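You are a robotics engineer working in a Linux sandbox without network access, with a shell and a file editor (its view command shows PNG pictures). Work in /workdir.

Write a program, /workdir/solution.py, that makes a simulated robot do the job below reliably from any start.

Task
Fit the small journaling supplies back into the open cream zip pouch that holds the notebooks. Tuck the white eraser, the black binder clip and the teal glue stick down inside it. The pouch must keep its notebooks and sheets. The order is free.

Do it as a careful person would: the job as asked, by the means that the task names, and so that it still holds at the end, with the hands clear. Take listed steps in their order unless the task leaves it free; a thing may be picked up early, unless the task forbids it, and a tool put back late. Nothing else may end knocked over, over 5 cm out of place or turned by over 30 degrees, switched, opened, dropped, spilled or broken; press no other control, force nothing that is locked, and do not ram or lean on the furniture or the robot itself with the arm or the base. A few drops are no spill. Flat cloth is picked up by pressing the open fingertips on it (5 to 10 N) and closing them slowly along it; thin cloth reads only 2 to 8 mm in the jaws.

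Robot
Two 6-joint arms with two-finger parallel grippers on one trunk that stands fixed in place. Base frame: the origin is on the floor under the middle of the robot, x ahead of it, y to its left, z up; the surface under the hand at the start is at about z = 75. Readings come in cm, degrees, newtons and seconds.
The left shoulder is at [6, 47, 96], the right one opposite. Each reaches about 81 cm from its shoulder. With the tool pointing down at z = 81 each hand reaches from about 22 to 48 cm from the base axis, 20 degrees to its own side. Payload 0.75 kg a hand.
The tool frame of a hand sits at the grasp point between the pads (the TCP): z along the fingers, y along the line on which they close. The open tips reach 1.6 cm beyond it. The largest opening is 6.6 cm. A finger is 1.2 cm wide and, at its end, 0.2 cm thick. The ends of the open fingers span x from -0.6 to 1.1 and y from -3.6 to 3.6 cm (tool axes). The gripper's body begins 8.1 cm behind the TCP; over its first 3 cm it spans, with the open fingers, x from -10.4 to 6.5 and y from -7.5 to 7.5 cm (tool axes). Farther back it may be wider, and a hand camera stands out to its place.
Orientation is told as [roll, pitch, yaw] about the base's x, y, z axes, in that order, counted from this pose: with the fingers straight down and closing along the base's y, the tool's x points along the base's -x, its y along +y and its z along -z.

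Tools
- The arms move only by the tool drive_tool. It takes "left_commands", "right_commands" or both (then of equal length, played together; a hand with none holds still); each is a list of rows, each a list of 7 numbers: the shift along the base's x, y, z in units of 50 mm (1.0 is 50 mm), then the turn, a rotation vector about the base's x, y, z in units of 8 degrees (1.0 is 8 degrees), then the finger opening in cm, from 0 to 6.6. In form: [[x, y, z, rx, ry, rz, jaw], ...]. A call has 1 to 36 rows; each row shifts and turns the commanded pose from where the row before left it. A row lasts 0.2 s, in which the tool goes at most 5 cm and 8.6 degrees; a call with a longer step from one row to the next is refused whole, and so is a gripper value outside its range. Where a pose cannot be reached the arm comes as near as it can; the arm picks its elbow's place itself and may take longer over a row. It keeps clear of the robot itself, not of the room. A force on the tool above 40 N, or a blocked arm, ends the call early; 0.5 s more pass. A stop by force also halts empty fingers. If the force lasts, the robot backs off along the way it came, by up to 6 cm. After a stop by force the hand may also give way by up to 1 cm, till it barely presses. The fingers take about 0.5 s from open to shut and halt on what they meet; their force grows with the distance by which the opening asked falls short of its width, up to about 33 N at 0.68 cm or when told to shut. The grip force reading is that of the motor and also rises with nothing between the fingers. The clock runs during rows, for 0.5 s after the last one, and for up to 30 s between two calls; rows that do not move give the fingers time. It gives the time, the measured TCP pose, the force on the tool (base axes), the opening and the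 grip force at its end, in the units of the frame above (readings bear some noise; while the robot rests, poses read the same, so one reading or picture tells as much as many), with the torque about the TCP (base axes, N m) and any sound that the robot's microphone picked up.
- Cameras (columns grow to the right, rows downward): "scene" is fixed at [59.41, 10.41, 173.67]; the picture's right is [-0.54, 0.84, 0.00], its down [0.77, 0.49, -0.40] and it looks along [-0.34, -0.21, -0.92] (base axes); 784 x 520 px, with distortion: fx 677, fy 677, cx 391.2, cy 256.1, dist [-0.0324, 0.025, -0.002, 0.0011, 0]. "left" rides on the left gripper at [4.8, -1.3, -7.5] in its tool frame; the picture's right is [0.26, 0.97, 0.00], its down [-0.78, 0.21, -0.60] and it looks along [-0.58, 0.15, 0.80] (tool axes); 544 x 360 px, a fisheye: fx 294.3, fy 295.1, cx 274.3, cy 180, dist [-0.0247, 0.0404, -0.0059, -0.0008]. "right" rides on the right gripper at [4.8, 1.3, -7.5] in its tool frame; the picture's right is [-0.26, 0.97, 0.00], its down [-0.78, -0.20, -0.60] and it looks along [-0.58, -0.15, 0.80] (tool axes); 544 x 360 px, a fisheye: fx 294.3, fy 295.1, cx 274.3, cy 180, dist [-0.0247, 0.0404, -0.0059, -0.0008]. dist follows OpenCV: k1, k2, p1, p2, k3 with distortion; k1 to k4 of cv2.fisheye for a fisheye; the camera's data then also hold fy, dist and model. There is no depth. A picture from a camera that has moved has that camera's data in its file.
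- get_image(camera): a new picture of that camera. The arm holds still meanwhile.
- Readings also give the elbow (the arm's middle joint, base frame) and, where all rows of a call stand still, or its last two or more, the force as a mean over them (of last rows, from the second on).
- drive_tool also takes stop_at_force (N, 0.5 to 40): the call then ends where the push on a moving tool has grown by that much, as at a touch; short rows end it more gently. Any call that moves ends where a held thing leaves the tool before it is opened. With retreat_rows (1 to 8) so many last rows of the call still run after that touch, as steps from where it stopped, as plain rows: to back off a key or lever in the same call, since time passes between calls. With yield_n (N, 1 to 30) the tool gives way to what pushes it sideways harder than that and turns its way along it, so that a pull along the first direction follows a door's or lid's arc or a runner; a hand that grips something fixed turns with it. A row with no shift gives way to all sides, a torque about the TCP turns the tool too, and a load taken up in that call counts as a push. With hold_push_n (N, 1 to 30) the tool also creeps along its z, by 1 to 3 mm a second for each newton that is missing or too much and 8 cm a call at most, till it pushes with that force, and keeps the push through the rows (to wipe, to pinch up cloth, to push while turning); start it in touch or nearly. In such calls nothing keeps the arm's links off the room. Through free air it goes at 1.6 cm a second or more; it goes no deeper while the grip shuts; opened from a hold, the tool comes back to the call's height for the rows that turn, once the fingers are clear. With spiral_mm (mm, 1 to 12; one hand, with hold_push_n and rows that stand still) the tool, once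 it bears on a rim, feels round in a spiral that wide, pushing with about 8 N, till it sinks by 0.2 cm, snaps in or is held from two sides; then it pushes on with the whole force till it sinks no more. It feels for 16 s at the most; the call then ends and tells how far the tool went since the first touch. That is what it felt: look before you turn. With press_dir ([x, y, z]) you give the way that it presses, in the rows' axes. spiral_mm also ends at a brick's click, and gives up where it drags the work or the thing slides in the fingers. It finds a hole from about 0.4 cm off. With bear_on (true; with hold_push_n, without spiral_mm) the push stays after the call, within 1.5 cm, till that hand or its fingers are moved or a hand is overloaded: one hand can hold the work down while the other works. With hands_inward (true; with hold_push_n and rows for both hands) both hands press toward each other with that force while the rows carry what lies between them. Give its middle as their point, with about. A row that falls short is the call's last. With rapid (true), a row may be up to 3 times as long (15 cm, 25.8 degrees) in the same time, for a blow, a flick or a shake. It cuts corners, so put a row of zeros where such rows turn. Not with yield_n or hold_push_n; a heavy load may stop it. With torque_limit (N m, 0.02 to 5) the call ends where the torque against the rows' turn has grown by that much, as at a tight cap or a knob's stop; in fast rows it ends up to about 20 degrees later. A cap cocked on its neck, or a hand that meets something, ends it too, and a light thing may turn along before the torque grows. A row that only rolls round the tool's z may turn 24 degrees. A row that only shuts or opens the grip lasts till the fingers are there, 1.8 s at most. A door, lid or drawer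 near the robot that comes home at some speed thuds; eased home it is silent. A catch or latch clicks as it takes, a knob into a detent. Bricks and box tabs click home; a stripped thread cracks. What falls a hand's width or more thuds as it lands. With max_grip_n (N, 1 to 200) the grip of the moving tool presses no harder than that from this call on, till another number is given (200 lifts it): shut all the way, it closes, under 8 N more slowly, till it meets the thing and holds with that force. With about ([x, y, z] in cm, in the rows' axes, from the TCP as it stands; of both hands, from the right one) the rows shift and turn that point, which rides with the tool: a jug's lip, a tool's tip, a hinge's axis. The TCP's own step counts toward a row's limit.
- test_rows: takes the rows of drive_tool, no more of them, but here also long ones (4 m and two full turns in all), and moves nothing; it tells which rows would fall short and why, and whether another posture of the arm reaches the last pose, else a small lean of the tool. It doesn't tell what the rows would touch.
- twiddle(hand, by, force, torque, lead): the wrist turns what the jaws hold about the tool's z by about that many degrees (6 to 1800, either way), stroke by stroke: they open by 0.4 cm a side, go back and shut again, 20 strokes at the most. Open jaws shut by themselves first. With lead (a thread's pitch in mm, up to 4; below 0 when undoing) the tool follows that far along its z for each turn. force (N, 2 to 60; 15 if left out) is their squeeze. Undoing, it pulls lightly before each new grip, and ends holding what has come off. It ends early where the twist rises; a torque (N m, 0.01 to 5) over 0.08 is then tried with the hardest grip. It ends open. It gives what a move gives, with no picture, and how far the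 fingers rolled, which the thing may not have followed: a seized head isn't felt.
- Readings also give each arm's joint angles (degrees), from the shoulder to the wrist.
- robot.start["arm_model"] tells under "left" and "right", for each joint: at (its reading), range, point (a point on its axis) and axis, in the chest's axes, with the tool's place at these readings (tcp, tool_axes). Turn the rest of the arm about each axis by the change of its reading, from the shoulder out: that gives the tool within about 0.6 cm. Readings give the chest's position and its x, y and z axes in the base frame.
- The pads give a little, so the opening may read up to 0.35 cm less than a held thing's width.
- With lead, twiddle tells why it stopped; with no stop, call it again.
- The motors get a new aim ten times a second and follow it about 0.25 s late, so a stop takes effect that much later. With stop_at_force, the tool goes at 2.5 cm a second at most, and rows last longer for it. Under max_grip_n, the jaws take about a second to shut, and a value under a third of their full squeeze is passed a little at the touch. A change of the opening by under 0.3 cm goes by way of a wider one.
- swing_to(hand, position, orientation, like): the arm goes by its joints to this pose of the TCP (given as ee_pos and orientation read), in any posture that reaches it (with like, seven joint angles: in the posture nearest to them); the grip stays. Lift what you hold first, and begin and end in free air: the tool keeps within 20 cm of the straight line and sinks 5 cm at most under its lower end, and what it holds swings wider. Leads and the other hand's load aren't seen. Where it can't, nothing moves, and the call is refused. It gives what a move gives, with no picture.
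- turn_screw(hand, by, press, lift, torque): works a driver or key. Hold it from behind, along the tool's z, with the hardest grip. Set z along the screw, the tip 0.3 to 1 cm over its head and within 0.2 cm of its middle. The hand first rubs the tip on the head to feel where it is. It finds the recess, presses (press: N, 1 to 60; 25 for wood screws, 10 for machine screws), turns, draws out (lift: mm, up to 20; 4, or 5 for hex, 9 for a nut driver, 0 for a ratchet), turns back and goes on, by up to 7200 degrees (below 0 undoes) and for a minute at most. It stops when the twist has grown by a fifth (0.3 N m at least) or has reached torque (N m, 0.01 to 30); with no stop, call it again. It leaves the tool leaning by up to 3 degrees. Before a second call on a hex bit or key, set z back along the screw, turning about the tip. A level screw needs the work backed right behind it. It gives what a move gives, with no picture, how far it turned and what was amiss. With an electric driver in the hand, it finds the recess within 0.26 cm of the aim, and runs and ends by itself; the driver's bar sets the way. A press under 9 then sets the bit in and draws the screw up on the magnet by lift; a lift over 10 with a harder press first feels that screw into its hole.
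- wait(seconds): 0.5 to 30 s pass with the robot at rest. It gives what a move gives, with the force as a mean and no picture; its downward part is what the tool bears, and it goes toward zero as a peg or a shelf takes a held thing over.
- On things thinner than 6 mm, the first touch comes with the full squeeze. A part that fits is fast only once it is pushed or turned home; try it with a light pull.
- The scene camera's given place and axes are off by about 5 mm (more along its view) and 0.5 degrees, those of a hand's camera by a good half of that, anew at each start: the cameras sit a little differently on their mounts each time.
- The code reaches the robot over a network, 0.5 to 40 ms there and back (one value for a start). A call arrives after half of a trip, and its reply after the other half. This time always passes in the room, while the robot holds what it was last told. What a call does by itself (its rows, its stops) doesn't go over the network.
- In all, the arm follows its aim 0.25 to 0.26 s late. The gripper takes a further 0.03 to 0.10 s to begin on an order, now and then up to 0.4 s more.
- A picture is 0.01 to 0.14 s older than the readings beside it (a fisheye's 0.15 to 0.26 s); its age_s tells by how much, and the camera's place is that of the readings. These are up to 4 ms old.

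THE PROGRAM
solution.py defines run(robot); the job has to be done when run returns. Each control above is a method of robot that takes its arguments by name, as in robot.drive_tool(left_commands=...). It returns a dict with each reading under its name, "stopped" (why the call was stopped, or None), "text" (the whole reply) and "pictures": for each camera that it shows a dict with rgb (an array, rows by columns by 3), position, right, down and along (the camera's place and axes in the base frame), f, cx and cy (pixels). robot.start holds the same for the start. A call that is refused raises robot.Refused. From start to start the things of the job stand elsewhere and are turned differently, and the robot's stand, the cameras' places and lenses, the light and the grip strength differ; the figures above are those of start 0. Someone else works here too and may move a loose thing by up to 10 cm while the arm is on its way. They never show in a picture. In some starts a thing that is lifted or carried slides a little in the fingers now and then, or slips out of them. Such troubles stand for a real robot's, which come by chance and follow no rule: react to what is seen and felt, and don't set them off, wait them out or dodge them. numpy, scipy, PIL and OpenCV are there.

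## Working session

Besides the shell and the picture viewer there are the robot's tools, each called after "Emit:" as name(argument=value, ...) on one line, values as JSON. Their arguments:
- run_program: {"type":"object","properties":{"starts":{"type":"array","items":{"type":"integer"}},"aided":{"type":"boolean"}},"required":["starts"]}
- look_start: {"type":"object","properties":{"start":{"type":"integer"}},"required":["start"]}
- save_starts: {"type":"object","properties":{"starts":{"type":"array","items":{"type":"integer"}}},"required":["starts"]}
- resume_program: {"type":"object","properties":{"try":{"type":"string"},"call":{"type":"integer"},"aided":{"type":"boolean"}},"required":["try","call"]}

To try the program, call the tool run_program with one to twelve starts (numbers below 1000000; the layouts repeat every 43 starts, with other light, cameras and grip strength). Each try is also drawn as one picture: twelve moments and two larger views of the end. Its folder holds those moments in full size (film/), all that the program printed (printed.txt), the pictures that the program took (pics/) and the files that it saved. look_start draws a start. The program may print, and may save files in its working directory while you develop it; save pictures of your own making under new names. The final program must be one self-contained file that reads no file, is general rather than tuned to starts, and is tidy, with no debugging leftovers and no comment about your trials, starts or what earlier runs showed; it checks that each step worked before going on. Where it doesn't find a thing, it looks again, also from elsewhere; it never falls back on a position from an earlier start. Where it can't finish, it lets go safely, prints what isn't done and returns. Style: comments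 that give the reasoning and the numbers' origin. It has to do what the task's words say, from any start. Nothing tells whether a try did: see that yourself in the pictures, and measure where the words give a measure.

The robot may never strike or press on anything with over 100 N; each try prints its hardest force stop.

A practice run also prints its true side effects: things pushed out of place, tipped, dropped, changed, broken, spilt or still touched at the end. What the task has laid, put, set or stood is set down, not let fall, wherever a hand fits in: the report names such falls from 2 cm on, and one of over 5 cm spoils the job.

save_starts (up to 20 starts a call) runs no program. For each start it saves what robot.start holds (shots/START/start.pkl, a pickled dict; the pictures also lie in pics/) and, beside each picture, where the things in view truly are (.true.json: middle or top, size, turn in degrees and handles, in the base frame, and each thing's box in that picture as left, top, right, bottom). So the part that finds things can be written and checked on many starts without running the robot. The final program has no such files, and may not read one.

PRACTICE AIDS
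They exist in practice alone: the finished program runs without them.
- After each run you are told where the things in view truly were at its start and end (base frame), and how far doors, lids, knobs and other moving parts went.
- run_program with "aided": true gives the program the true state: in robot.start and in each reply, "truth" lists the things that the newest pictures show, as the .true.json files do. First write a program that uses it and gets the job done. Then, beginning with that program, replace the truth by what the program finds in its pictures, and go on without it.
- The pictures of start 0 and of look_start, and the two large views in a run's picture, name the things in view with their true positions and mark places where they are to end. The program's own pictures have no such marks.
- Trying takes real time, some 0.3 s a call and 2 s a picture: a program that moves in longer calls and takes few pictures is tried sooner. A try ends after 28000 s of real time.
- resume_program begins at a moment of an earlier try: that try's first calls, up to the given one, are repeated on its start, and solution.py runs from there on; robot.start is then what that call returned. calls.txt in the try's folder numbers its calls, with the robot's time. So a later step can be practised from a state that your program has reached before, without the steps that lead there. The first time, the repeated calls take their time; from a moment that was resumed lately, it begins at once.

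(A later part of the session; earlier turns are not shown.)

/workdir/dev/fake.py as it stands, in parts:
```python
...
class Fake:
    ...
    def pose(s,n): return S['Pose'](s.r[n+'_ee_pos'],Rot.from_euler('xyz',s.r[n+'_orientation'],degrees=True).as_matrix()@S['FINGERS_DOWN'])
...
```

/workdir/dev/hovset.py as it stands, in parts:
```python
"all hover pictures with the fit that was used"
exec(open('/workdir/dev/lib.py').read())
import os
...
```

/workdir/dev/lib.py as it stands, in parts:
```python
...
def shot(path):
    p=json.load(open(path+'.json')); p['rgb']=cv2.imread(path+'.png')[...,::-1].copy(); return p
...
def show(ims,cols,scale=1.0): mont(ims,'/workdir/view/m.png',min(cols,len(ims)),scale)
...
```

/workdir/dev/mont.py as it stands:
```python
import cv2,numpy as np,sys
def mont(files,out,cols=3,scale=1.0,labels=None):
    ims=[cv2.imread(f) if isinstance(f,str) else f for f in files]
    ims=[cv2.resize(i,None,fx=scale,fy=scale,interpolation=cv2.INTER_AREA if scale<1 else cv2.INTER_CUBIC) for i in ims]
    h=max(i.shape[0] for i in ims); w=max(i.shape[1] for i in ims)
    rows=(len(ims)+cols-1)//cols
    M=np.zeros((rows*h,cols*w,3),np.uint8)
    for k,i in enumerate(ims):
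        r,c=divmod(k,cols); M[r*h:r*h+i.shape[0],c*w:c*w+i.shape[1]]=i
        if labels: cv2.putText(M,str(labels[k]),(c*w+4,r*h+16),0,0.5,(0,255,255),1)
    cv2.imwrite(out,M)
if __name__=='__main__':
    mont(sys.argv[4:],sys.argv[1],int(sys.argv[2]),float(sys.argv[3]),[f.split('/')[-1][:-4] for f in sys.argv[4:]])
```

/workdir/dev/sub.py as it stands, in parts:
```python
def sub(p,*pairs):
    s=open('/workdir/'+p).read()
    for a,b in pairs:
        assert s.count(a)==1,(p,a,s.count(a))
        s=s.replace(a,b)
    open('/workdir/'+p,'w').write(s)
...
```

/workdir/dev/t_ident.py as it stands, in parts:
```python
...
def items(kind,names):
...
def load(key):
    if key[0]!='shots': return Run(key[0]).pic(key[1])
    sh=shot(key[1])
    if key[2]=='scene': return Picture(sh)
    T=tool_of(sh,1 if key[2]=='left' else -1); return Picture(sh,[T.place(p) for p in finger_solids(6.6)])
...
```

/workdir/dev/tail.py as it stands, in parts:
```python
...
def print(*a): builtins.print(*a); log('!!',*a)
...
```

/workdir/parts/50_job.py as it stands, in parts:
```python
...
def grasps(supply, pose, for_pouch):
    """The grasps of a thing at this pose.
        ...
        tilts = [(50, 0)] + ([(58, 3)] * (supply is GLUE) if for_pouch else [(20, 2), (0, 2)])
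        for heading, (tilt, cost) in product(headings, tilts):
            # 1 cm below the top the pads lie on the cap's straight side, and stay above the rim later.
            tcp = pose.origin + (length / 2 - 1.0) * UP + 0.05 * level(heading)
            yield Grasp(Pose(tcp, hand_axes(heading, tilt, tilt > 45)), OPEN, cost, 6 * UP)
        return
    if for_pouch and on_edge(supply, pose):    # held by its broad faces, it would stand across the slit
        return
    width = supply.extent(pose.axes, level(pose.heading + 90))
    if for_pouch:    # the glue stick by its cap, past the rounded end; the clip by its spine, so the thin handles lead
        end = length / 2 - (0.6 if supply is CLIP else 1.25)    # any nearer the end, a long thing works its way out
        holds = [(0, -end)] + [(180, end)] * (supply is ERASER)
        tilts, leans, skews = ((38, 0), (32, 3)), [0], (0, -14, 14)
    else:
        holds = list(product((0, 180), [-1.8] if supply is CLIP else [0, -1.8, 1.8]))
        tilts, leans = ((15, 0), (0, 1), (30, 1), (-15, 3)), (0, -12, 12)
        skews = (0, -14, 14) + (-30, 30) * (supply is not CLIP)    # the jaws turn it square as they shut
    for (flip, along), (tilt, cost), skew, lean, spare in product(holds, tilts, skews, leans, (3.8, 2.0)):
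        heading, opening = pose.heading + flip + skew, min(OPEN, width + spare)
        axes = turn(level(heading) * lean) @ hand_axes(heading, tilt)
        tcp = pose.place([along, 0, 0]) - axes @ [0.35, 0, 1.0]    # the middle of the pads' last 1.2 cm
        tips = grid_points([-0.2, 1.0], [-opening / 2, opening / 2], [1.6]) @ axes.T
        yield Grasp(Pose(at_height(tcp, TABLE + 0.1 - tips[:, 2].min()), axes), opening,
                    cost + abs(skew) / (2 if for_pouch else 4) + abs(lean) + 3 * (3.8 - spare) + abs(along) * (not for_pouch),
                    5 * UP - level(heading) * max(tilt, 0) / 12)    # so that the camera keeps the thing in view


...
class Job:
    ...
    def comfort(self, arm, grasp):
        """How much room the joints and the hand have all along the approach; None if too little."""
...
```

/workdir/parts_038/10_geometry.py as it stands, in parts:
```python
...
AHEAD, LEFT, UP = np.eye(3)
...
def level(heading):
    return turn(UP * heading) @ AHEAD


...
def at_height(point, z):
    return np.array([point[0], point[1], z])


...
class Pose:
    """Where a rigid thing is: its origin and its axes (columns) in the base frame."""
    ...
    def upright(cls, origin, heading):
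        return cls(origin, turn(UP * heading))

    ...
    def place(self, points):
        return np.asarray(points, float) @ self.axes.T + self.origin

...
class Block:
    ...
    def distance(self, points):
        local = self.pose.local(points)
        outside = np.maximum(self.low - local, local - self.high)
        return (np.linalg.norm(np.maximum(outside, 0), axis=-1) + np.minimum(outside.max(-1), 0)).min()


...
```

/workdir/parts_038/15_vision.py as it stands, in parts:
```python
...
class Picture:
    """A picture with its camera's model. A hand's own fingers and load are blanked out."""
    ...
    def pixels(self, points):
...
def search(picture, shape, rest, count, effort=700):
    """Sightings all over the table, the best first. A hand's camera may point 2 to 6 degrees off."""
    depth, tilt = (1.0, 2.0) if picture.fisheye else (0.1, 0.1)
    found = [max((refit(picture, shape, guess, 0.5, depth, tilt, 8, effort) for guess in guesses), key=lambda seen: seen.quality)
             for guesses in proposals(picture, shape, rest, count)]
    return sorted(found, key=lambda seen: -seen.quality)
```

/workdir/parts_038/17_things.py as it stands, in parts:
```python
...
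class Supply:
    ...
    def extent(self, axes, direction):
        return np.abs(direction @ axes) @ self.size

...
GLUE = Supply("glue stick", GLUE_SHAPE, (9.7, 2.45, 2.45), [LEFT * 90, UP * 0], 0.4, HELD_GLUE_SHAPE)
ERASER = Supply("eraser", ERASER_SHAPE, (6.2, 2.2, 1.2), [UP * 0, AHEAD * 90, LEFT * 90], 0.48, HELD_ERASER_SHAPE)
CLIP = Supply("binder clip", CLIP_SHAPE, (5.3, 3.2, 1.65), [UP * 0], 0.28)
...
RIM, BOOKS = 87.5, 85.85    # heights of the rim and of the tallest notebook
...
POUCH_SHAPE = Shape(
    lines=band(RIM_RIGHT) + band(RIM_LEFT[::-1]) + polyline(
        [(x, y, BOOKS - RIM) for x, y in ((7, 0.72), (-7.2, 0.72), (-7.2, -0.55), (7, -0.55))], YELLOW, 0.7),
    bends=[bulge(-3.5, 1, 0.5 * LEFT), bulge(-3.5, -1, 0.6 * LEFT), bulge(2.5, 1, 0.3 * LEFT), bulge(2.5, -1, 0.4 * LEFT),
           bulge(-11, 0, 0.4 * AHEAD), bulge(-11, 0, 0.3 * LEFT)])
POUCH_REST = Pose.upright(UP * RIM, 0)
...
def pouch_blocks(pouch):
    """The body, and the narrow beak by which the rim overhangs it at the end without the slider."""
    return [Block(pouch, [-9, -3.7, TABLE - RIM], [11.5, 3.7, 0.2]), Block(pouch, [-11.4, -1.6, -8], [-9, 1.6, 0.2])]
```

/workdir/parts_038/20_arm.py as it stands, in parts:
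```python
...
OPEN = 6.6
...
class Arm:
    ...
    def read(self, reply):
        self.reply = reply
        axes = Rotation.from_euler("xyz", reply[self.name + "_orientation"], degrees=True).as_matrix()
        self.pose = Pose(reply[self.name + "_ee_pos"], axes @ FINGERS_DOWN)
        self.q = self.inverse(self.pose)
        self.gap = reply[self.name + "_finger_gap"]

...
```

```bash
cd /workdir; cat > /tmp/ends.py <<'E'
exec(open('/workdir/dev/lib.py').read())
ims=[];zs=[]
for d in sorted(glob.glob(f'/workdir/runs/{sys.argv[1]}_*')):
    f=sorted(glob.glob(d+'/pics/*_scene.png'))[-1]; P=Picture(shot(f[:-4]))
    s=search(P,POUCH_SHAPE,POUCH_REST,2,3000)[0]; a,b=P.pixels(s.pose.origin-3*UP)
    k=0.62
    im=cv2.warpAffine(np.uint8(P.rgb[...,::-1]),np.array([[k,0,a-180*k],[0,k,b-180*k]]),(360,360),flags=cv2.INTER_CUBIC|cv2.WARP_INVERSE_MAP)
    cv2.putText(im,d.split('/')[-1],(3,15),0,.5,(0,255,255)); ims.append(im)
show(ims,4)
E
python /tmp/ends.py 039; cp view/m.png view/ends.png; grep -i -n -E "stop|force" runs/039_start201/calls.txt | head -20; sed -n 1,12p runs/039_start201/calls.txt | cut -c1-220
```

```text
1 3.6 s drive_tool
2 7.1 s drive_tool
3 7.2 s get_image
4 12.5 s drive_tool
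5 13.5 s drive_tool
6 13.5 s get_image
7 20.8 s drive_tool
8 26.9 s drive_tool
9 28.1 s drive_tool
10 28.1 s get_image
11 29.8 s drive_tool
12 29.8 s get_image
```

View /workdir/view/ends.png

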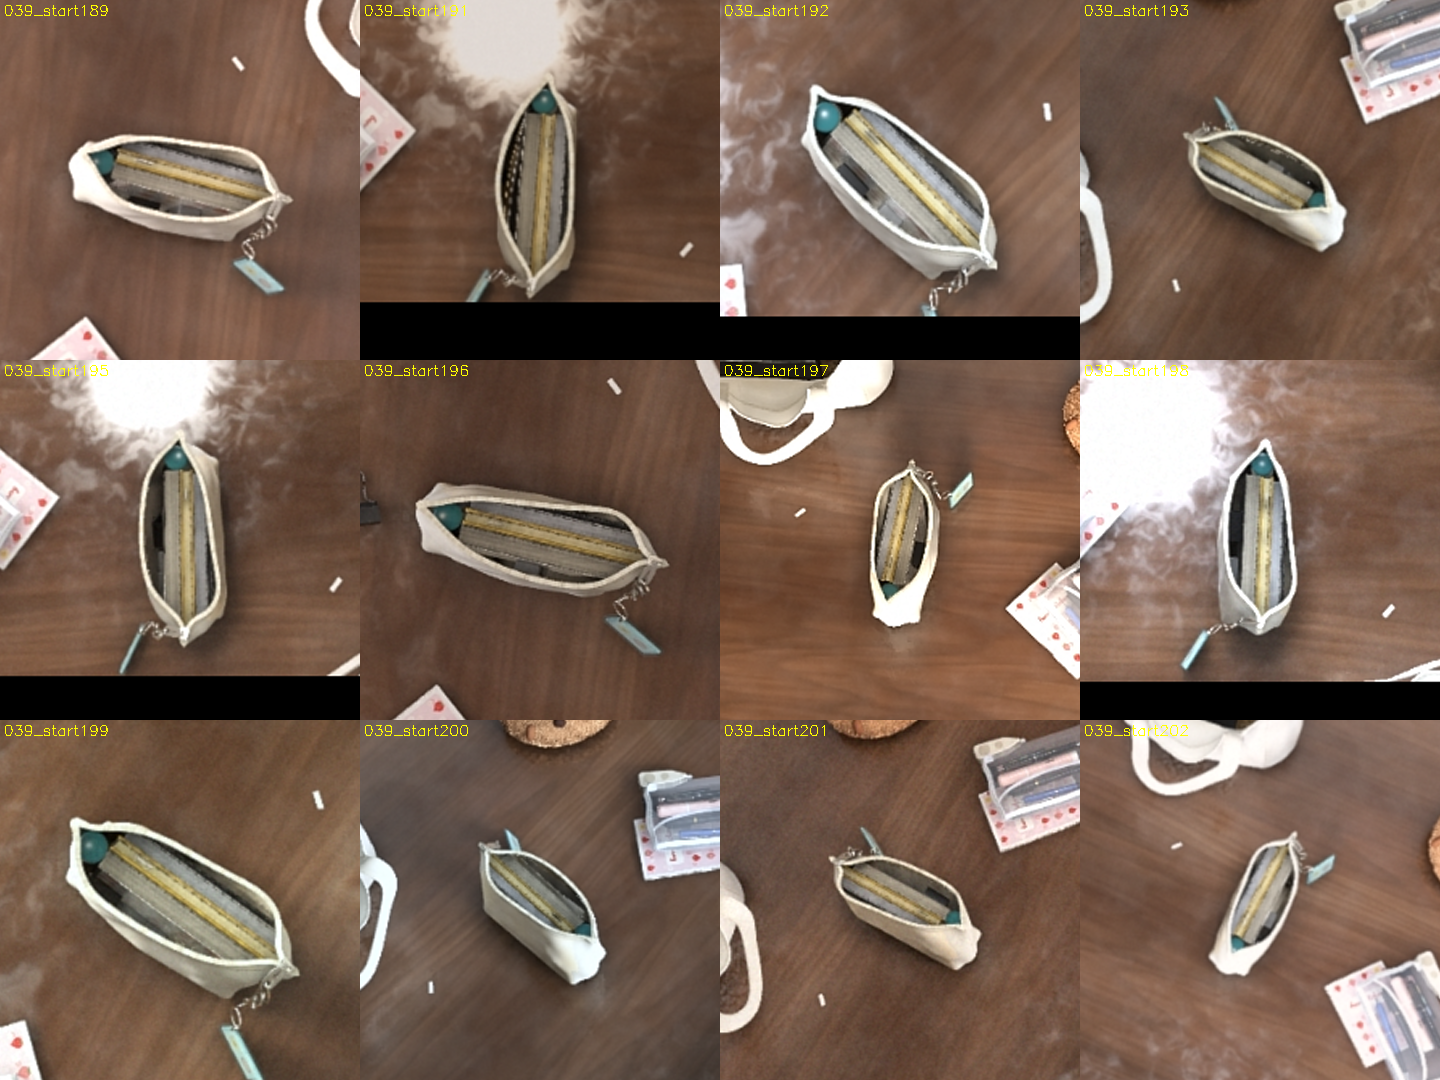

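View /workdir/runs/039_start200/film.png

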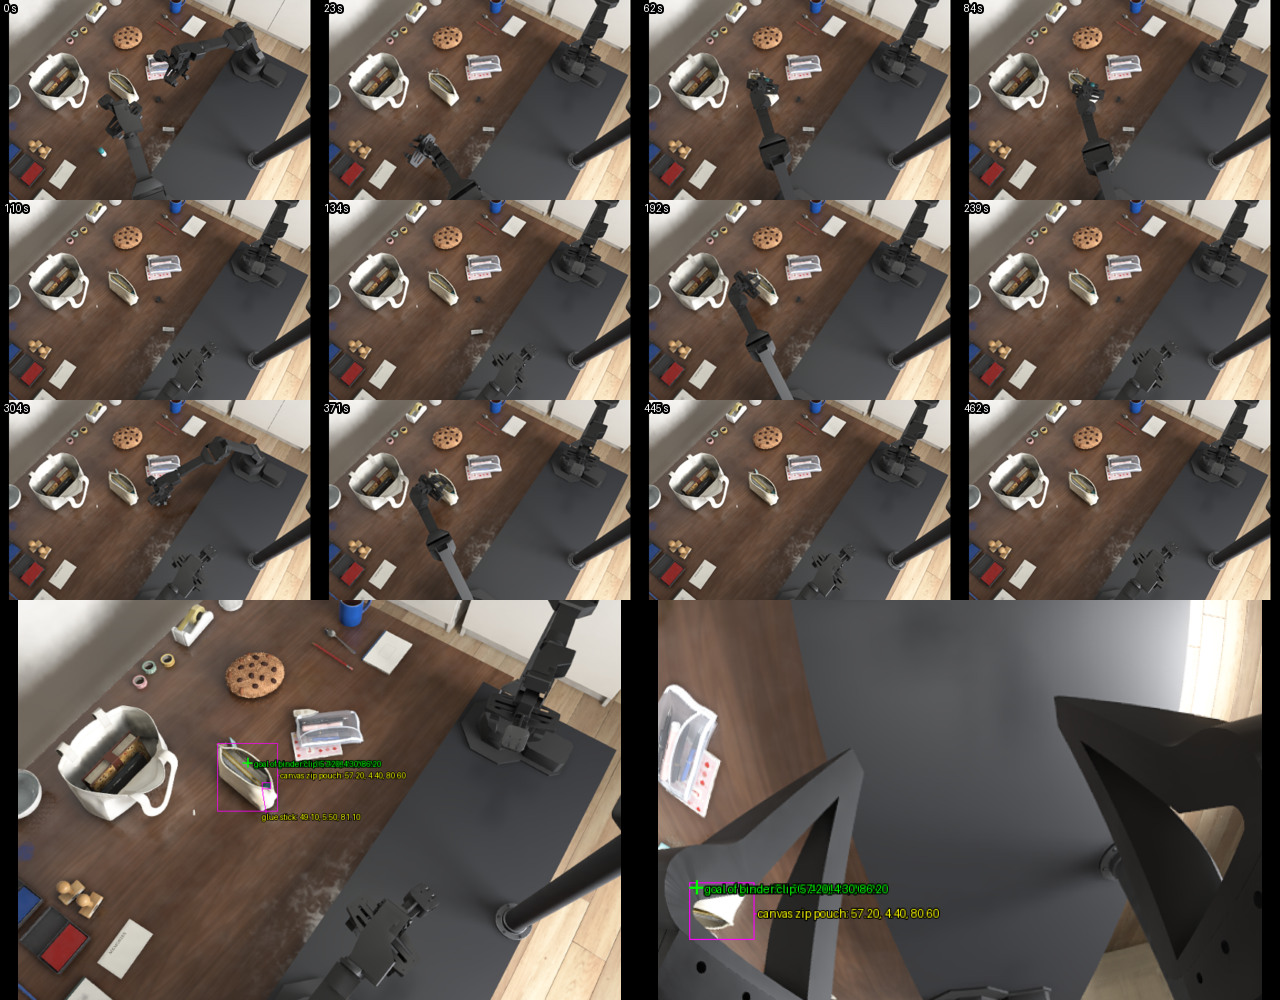

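```bash
cd /workdir && cat > /tmp/nogr.py <<'E'
exec(open('/workdir/dev/lib.py').read())
import pickle
st=pickle.load(open(sorted(glob.glob('/workdir/shots/*/start.pkl'))[0],'rb'))
class R: start=st
job=Job(R())
rng=np.random.default_rng(1)
sup={'bi':CLIP,'er':ERASER,'gl':GLUE}[sys.argv[1]]
job.pouch=Pose.upright([61.9,-5.6,RIM],-8)
def ok(pose):
    for fp in (True,False):
        for arm,g in product(job.arms,grasps(sup,pose,fp)):
            if job.comfort(arm,g) is not None: return True
    return False
if sup is CLIP: print('196',ok(Pose.upright([46.9,-3.6,0],103)@sup.rests[0]))
res={}
t=time.time()
while time.time()-t<50:
    job.pouch=Pose.upright([rng.choice([57,62]),rng.choice([-5.5,-0.5,4.5]),RIM],-8)
    p=job.pouch.place([rng.uniform(-20,0),rng.uniform(-14,14),0]); pose=Pose.upright(at_height(p,0),rng.uniform(0,360))@sup.rests[0]
    d=min(b.distance(at_height(p,84)) for b in pouch_blocks(job.pouch))
    if not 2.5<d<8.5 or p[0]>55: continue
    res.setdefault(int(round(d)),[]).append(ok(pose))
print(sys.argv[1],{k:f'{sum(v)}/{len(v)}' for k,v in sorted(res.items())})
E
(python /tmp/nogr.py bi & python /tmp/nogr.py er; wait)
```

```text
er {3: '257/272', 4: '357/364', 5: '347/348', 6: '415/415', 7: '435/435', 8: '455/455'}
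196 False
bi {3: '129/221', 4: '233/304', 5: '273/285', 6: '333/337', 7: '371/371', 8: '385/385'}
```

View /workdir/runs/039_start201/film.png

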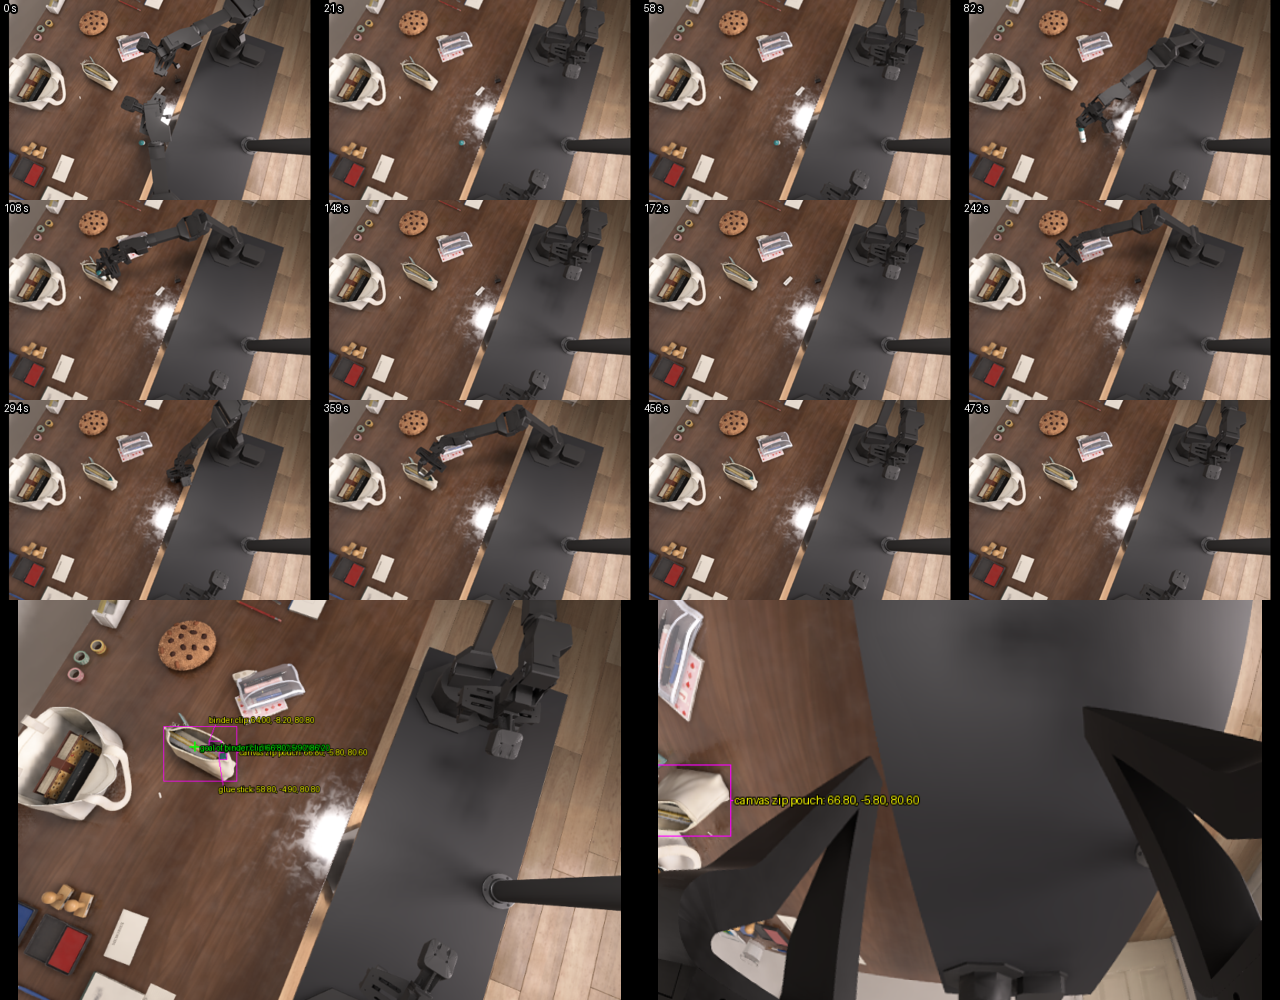

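```bash
cd /workdir && sed -n 1,130p runs/039_start201/calls.txt | awk '{printf "%s:%s:%s ",$1,$2,substr($4,1,1)}'; echo; ls runs/039_start201/pics/*.png | head -40 | xargs -n1 basename | tr '\n' ' '; cat runs/039_start201/printed.txt
```

```text
1:3.6:d 2:7.1:d 3:7.2:g 4:12.5:d 5:13.5:d 6:13.5:g 7:20.8:d 8:26.9:d 9:28.1:d 10:28.1:g 11:29.8:d 12:29.8:g 13:31.8:d 14:31.9:g 15:33.3:d 16:35.2:d 17:36.2:d 18:37.7:d 19:43.7:d 20:43.7:g 21:47.6:d 22:50.2:d 23:51.1:d 24:51.1:g 25:57.9:d 26:62.6:d 27:63.6:d 28:63.6:g 29:65.4:d 30:65.4:g 31:68.0:d 32:68.1:g 33:69.5:d 34:70.6:d 35:72.2:d 36:74.3:d 37:75.5:d 38:76.8:d 39:78.0:d 40:79.1:d 41:80.4:d 42:81.6:d 43:89.4:d 44:90.5:d 45:91.5:d 46:91.5:g 47:93.5:d 48:93.5:g 49:97.2:d 50:97.3:g 51:100.7:d 52:101.8:d 53:102.5:d 54:103.3:d 55:104.2:d 56:105.0:d 57:105.7:d 58:106.6:d 59:107.3:d 60:108.0:d 61:108.8:d 62:109.5:d 63:110.3:d 64:111.0:d 65:111.8:d 66:112.5:d 67:113.3:d 68:114.0:d 69:114.7:d 70:116.1:d 71:117.2:d 72:118.4:d 73:119.7:d 74:120.8:d 75:121.6:d 76:122.3:d 77:123.1:d 78:124.0:d 79:124.8:d 80:125.5:d 81:126.2:d 82:127.0:d 83:127.7:d 84:128.5:d 85:129.6:d 86:130.4:d 87:131.1:d 88:131.8:d 89:132.6:d 90:133.3:d 91:134.1:d 92:134.8:d 93:135.6:d 94:136.3:d 95:137.2:d 96:138.2:d 97:139.1:d 98:141.5:d 99:148.4:d 100:148.4:g 101:150.7:d 102:150.8:g 103:156.3:d 104:157.3:d 105:157.3:g 106:162.0:d 107:163.9:d 108:164.0:g 109:165.6:d 110:165.6:g 111:166.9:d 112:169.1:d 113:171.8:d 114:171.8:g 115:177.6:d 116:178.6:d 117:178.6:g 118:183.4:d 119:185.3:d 120:185.4:g 121:187.0:d 122:187.1:g 123:189.3:d 124:189.4:g 125:190.9:d 126:191.7:d 127:192.4:d 128:193.2:d 129:193.9:d 130:194.6:d 
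000_left.png 000_right.png 000_scene.png 004_scene.png 008_left.png 014_right.png 016_right.png 018_right.png 026_scene.png 031_left.png 037_right.png 039_right.png 041_right.png 059_right.png 061_right.png 064_right.png 121_scene.png 123_scene.png 126_right.png 130_right.png 132_right.png 137_scene.png 140_right.png 144_right.png 146_right.png 148_right.png 163_right.png 165_right.png 167_right.png 221_scene.png 224_right.png 226_scene.png 229_right.png 232_right.png 234_right.png 237_right.png 262_scene.png 265_right.png 268_right.png 270_right.png glue stick: it slipped out of the fingers
glue stick: the arm was stopped on its way
glue stick: the arm was stopped on its way
eraser: it is no longer where it was
All three are in the pouch.
```

```bash
cd /workdir && cp -r parts parts_039 && cat > /tmp/e.py <<'E'
exec(open('/workdir/dev/sub.py').read())
sub('parts/50_job.py',
("""    width = supply.extent(pose.axes, level(pose.heading + 90))
    if for_pouch:""","""    if for_pouch:"""),
("""        holds = [(0, -end)] + [(180, end)] * (supply is ERASER)
""","""        holds = [(0, -end, 0)] + [(180, end, 0)] * (supply is ERASER)
"""),
("""        holds = list(product((0, 180), [-1.8] if supply is CLIP else [0, -1.8, 1.8]))
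        tilts, leans = ((15, 0), (0, 1), (30, 1), (-15, 3)), (0, -12, 12)
""","""        holds = [(flip, along, abs(along)) for flip, along in product((0, 180), [-1.8] if supply is CLIP else [0, -1.8, 1.8])]
        # Close beside the pouch there is no room for the hand's wide rail; the clip then just fits the jaws lengthwise.
        holds += [(90, 0, 15), (270, 0, 15)] * (supply is CLIP)
        tilts, leans = ((15, 0), (0, 1), (30, 1), (-15, 3), (45, 8)), (0, -12, 12)
"""),
("""    for (flip, along), (tilt, cost), skew, lean, spare in product(holds, tilts, skews, leans, (3.8, 2.0)):
        heading, opening = pose.heading + flip + skew, min(OPEN, width + spare)
""","""    for (flip, along, risk), (tilt, cost), skew, lean, spare in product(holds, tilts, skews, leans, (3.8, 2.0)):
        if flip % 180 and (lean or spare < 3):    # a raised fingertip would pass over the wire
            continue
        heading = pose.heading + flip + skew
        opening = min(OPEN, supply.extent(pose.axes, level(heading - skew + 90)) + spare)
"""),
("""                    cost + abs(skew) / (2 if for_pouch else 4) + abs(lean) + 3 * (3.8 - spare) + abs(along) * (not for_pouch),
""","""                    cost + risk + abs(skew) / (2 if for_pouch else 4) + abs(lean) + 3 * (3.8 - spare),
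"""),
)
E
python /tmp/e.py && (python /tmp/nogr.py bi & python /tmp/nogr.py er; wait)
```

```text
er {3: '204/210', 4: '284/288', 5: '267/268', 6: '317/317', 7: '356/356', 8: '364/364'}
196 True
bi {3: '148/173', 4: '243/245', 5: '218/218', 6: '274/274', 7: '316/316', 8: '307/307'}
```

```bash
cd /workdir && ls runs/039_start196/pics/*.png | xargs -n1 basename | tail -32 | tr '\n' ' '; sed -n 160,217p runs/039_start196/calls.txt | awk '{printf "%s:%s:%s ",$1,$2,substr($4,1,1)}'; cat > /tmp/v3.py <<'E'
exec(open('/workdir/dev/lib.py').read())
fs=sorted(glob.glob('/workdir/runs/039_start196/pics/*.png'))
fs=[f for f in fs if 'scene' not in f][-6:]
ims=[]
for f in fs:
    im=cv2.imread(f); cv2.putText(im,f.split('/')[-1],(3,15),0,.5,(0,255,255)); ims.append(im)
show(ims,3)
E
python /tmp/v3.py
```

```text
004_scene.png 008_left.png 013_right.png 016_right.png 018_right.png 027_right.png 030_right.png 032_right.png 116_scene.png 118_scene.png 122_left.png 127_right.png 129_right.png 131_right.png 144_right.png 146_right.png 148_right.png 210_scene.png 213_right.png 216_scene.png 219_right.png 222_right.png 225_right.png 228_scene.png 231_right.png 233_scene.png 236_right.png 238_scene.png 241_right.png 243_scene.png 246_right.png 248_scene.png 160:200.0:d 161:200.7:d 162:201.5:d 163:202.2:d 164:202.9:d 165:203.6:d 166:204.3:d 167:205.1:d 168:205.8:d 169:206.5:d 170:207.4:d 171:208.1:d 172:208.8:d 173:209.6:d 174:210.3:d 175:211.0:d 176:212.8:d 177:214.3:d 178:215.2:d 179:217.5:d 180:223.3:d 181:223.3:g 182:232.5:d 183:233.4:d 184:233.5:g 185:241.6:d 186:241.6:g 187:246.7:d 188:247.6:d 189:247.7:g 190:251.4:d 191:253.3:d 192:253.3:g 193:255.4:d 194:255.4:g 195:257.9:d 196:261.2:d 197:261.2:g 198:267.0:d 199:267.9:d 200:267.9:g 201:272.5:d 202:272.6:g 203:278.2:d 204:279.1:d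 205:279.2:g 206:283.9:d 207:283.9:g 208:289.4:d 209:290.4:d 210:290.4:g 211:294.7:d 212:294.8:g 213:300.4:d 214:301.3:d 215:301.3:g 216:305.8:d 217:305.8:g 
```

View /workdir/view/m.png

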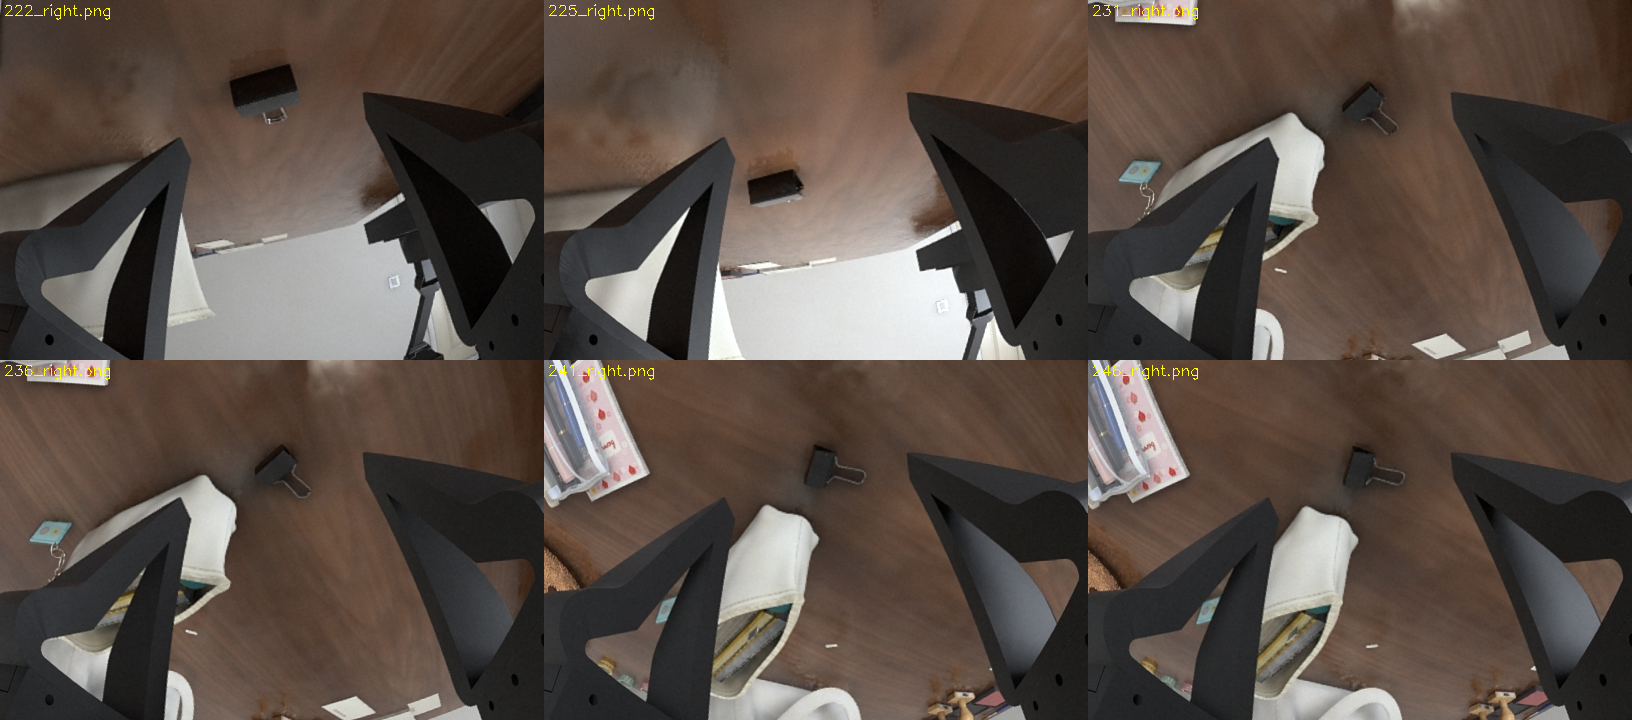

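```bash
cd /workdir && cmp solution.py solution_039.py && echo same && diff parts/50_job.py parts_039/50_job.py; wc -l solution.py; ls; cat /tmp/nogr.py
```

```text
same
57a58
>     width = supply.extent(pose.axes, level(pose.heading + 90))
60c61
<         holds = [(0, -end, 0)] + [(180, end, 0)] * (supply is ERASER)
---
>         holds = [(0, -end)] + [(180, end)] * (supply is ERASER)
63,66c64,65
<         holds = [(flip, along, abs(along)) for flip, along in product((0, 180), [-1.8] if supply is CLIP else [0, -1.8, 1.8])]
<         # Close beside the pouch there is no room for the hand's wide rail; the clip then just fits the jaws lengthwise.
<         holds += [(90, 0, 15), (270, 0, 15)] * (supply is CLIP)
<         tilts, leans = ((15, 0), (0, 1), (30, 1), (-15, 3), (45, 8)), (0, -12, 12)
---
>         holds = list(product((0, 180), [-1.8] if supply is CLIP else [0, -1.8, 1.8]))
>         tilts, leans = ((15, 0), (0, 1), (30, 1), (-15, 3)), (0, -12, 12)
68,72c67,68
<     for (flip, along, risk), (tilt, cost), skew, lean, spare in product(holds, tilts, skews, leans, (3.8, 2.0)):
<         if flip % 180 and (lean or spare < 3):    # a raised fingertip would pass over the wire
<             continue
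<         heading = pose.heading + flip + skew
<         opening = min(OPEN, supply.extent(pose.axes, level(heading - skew + 90)) + spare)
---
>     for (flip, along), (tilt, cost), skew, lean, spare in product(holds, tilts, skews, leans, (3.8, 2.0)):
>         heading, opening = pose.heading + flip + skew, min(OPEN, width + spare)
77c73
<                     cost + risk + abs(skew) / (2 if for_pouch else 4) + abs(lean) + 3 * (3.8 - spare),
---
>                     cost + abs(skew) / (2 if for_pouch else 4) + abs(lean) + 3 * (3.8 - spare) + abs(along) * (not for_pouch),
1346 solution.py
build.sh
dev
log.txt
parts
parts_020
parts_022
parts_024
parts_025
parts_026
parts_028
parts_033
parts_036
parts_037
parts_038
parts_039
pics
runs
shots
solution.py
solution_039.py
start0
view
exec(open('/workdir/dev/lib.py').read())
import pickle
st=pickle.load(open(sorted(glob.glob('/workdir/shots/*/start.pkl'))[0],'rb'))
class R: start=st
job=Job(R())
rng=np.random.default_rng(1)
sup={'bi':CLIP,'er':ERASER,'gl':GLUE}[sys.argv[1]]
job.pouch=Pose.upright([61.9,-5.6,RIM],-8)
def ok(pose):
    for fp in (True,False):
        for arm,g in product(job.arms,grasps(sup,pose,fp)):
            if job.comfort(arm,g) is not None: return True
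    return False
if sup is CLIP: print('196',ok(Pose.upright([46.9,-3.6,0],103)@sup.rests[0]))
res={}
t=time.time()
while time.time()-t<50:
    job.pouch=Pose.upright([rng.choice([57,62]),rng.choice([-5.5,-0.5,4.5]),RIM],-8)
    p=job.pouch.place([rng.uniform(-20,0),rng.uniform(-14,14),0]); pose=Pose.upright(at_height(p,0),rng.uniform(0,360))@sup.rests[0]
    d=min(b.distance(at_height(p,84)) for b in pouch_blocks(job.pouch))
    if not 2.5<d<8.5 or p[0]>55: continue
    res.setdefault(int(round(d)),[]).append(ok(pose))
print(sys.argv[1],{k:f'{sum(v)}/{len(v)}' for k,v in sorted(res.items())})
```

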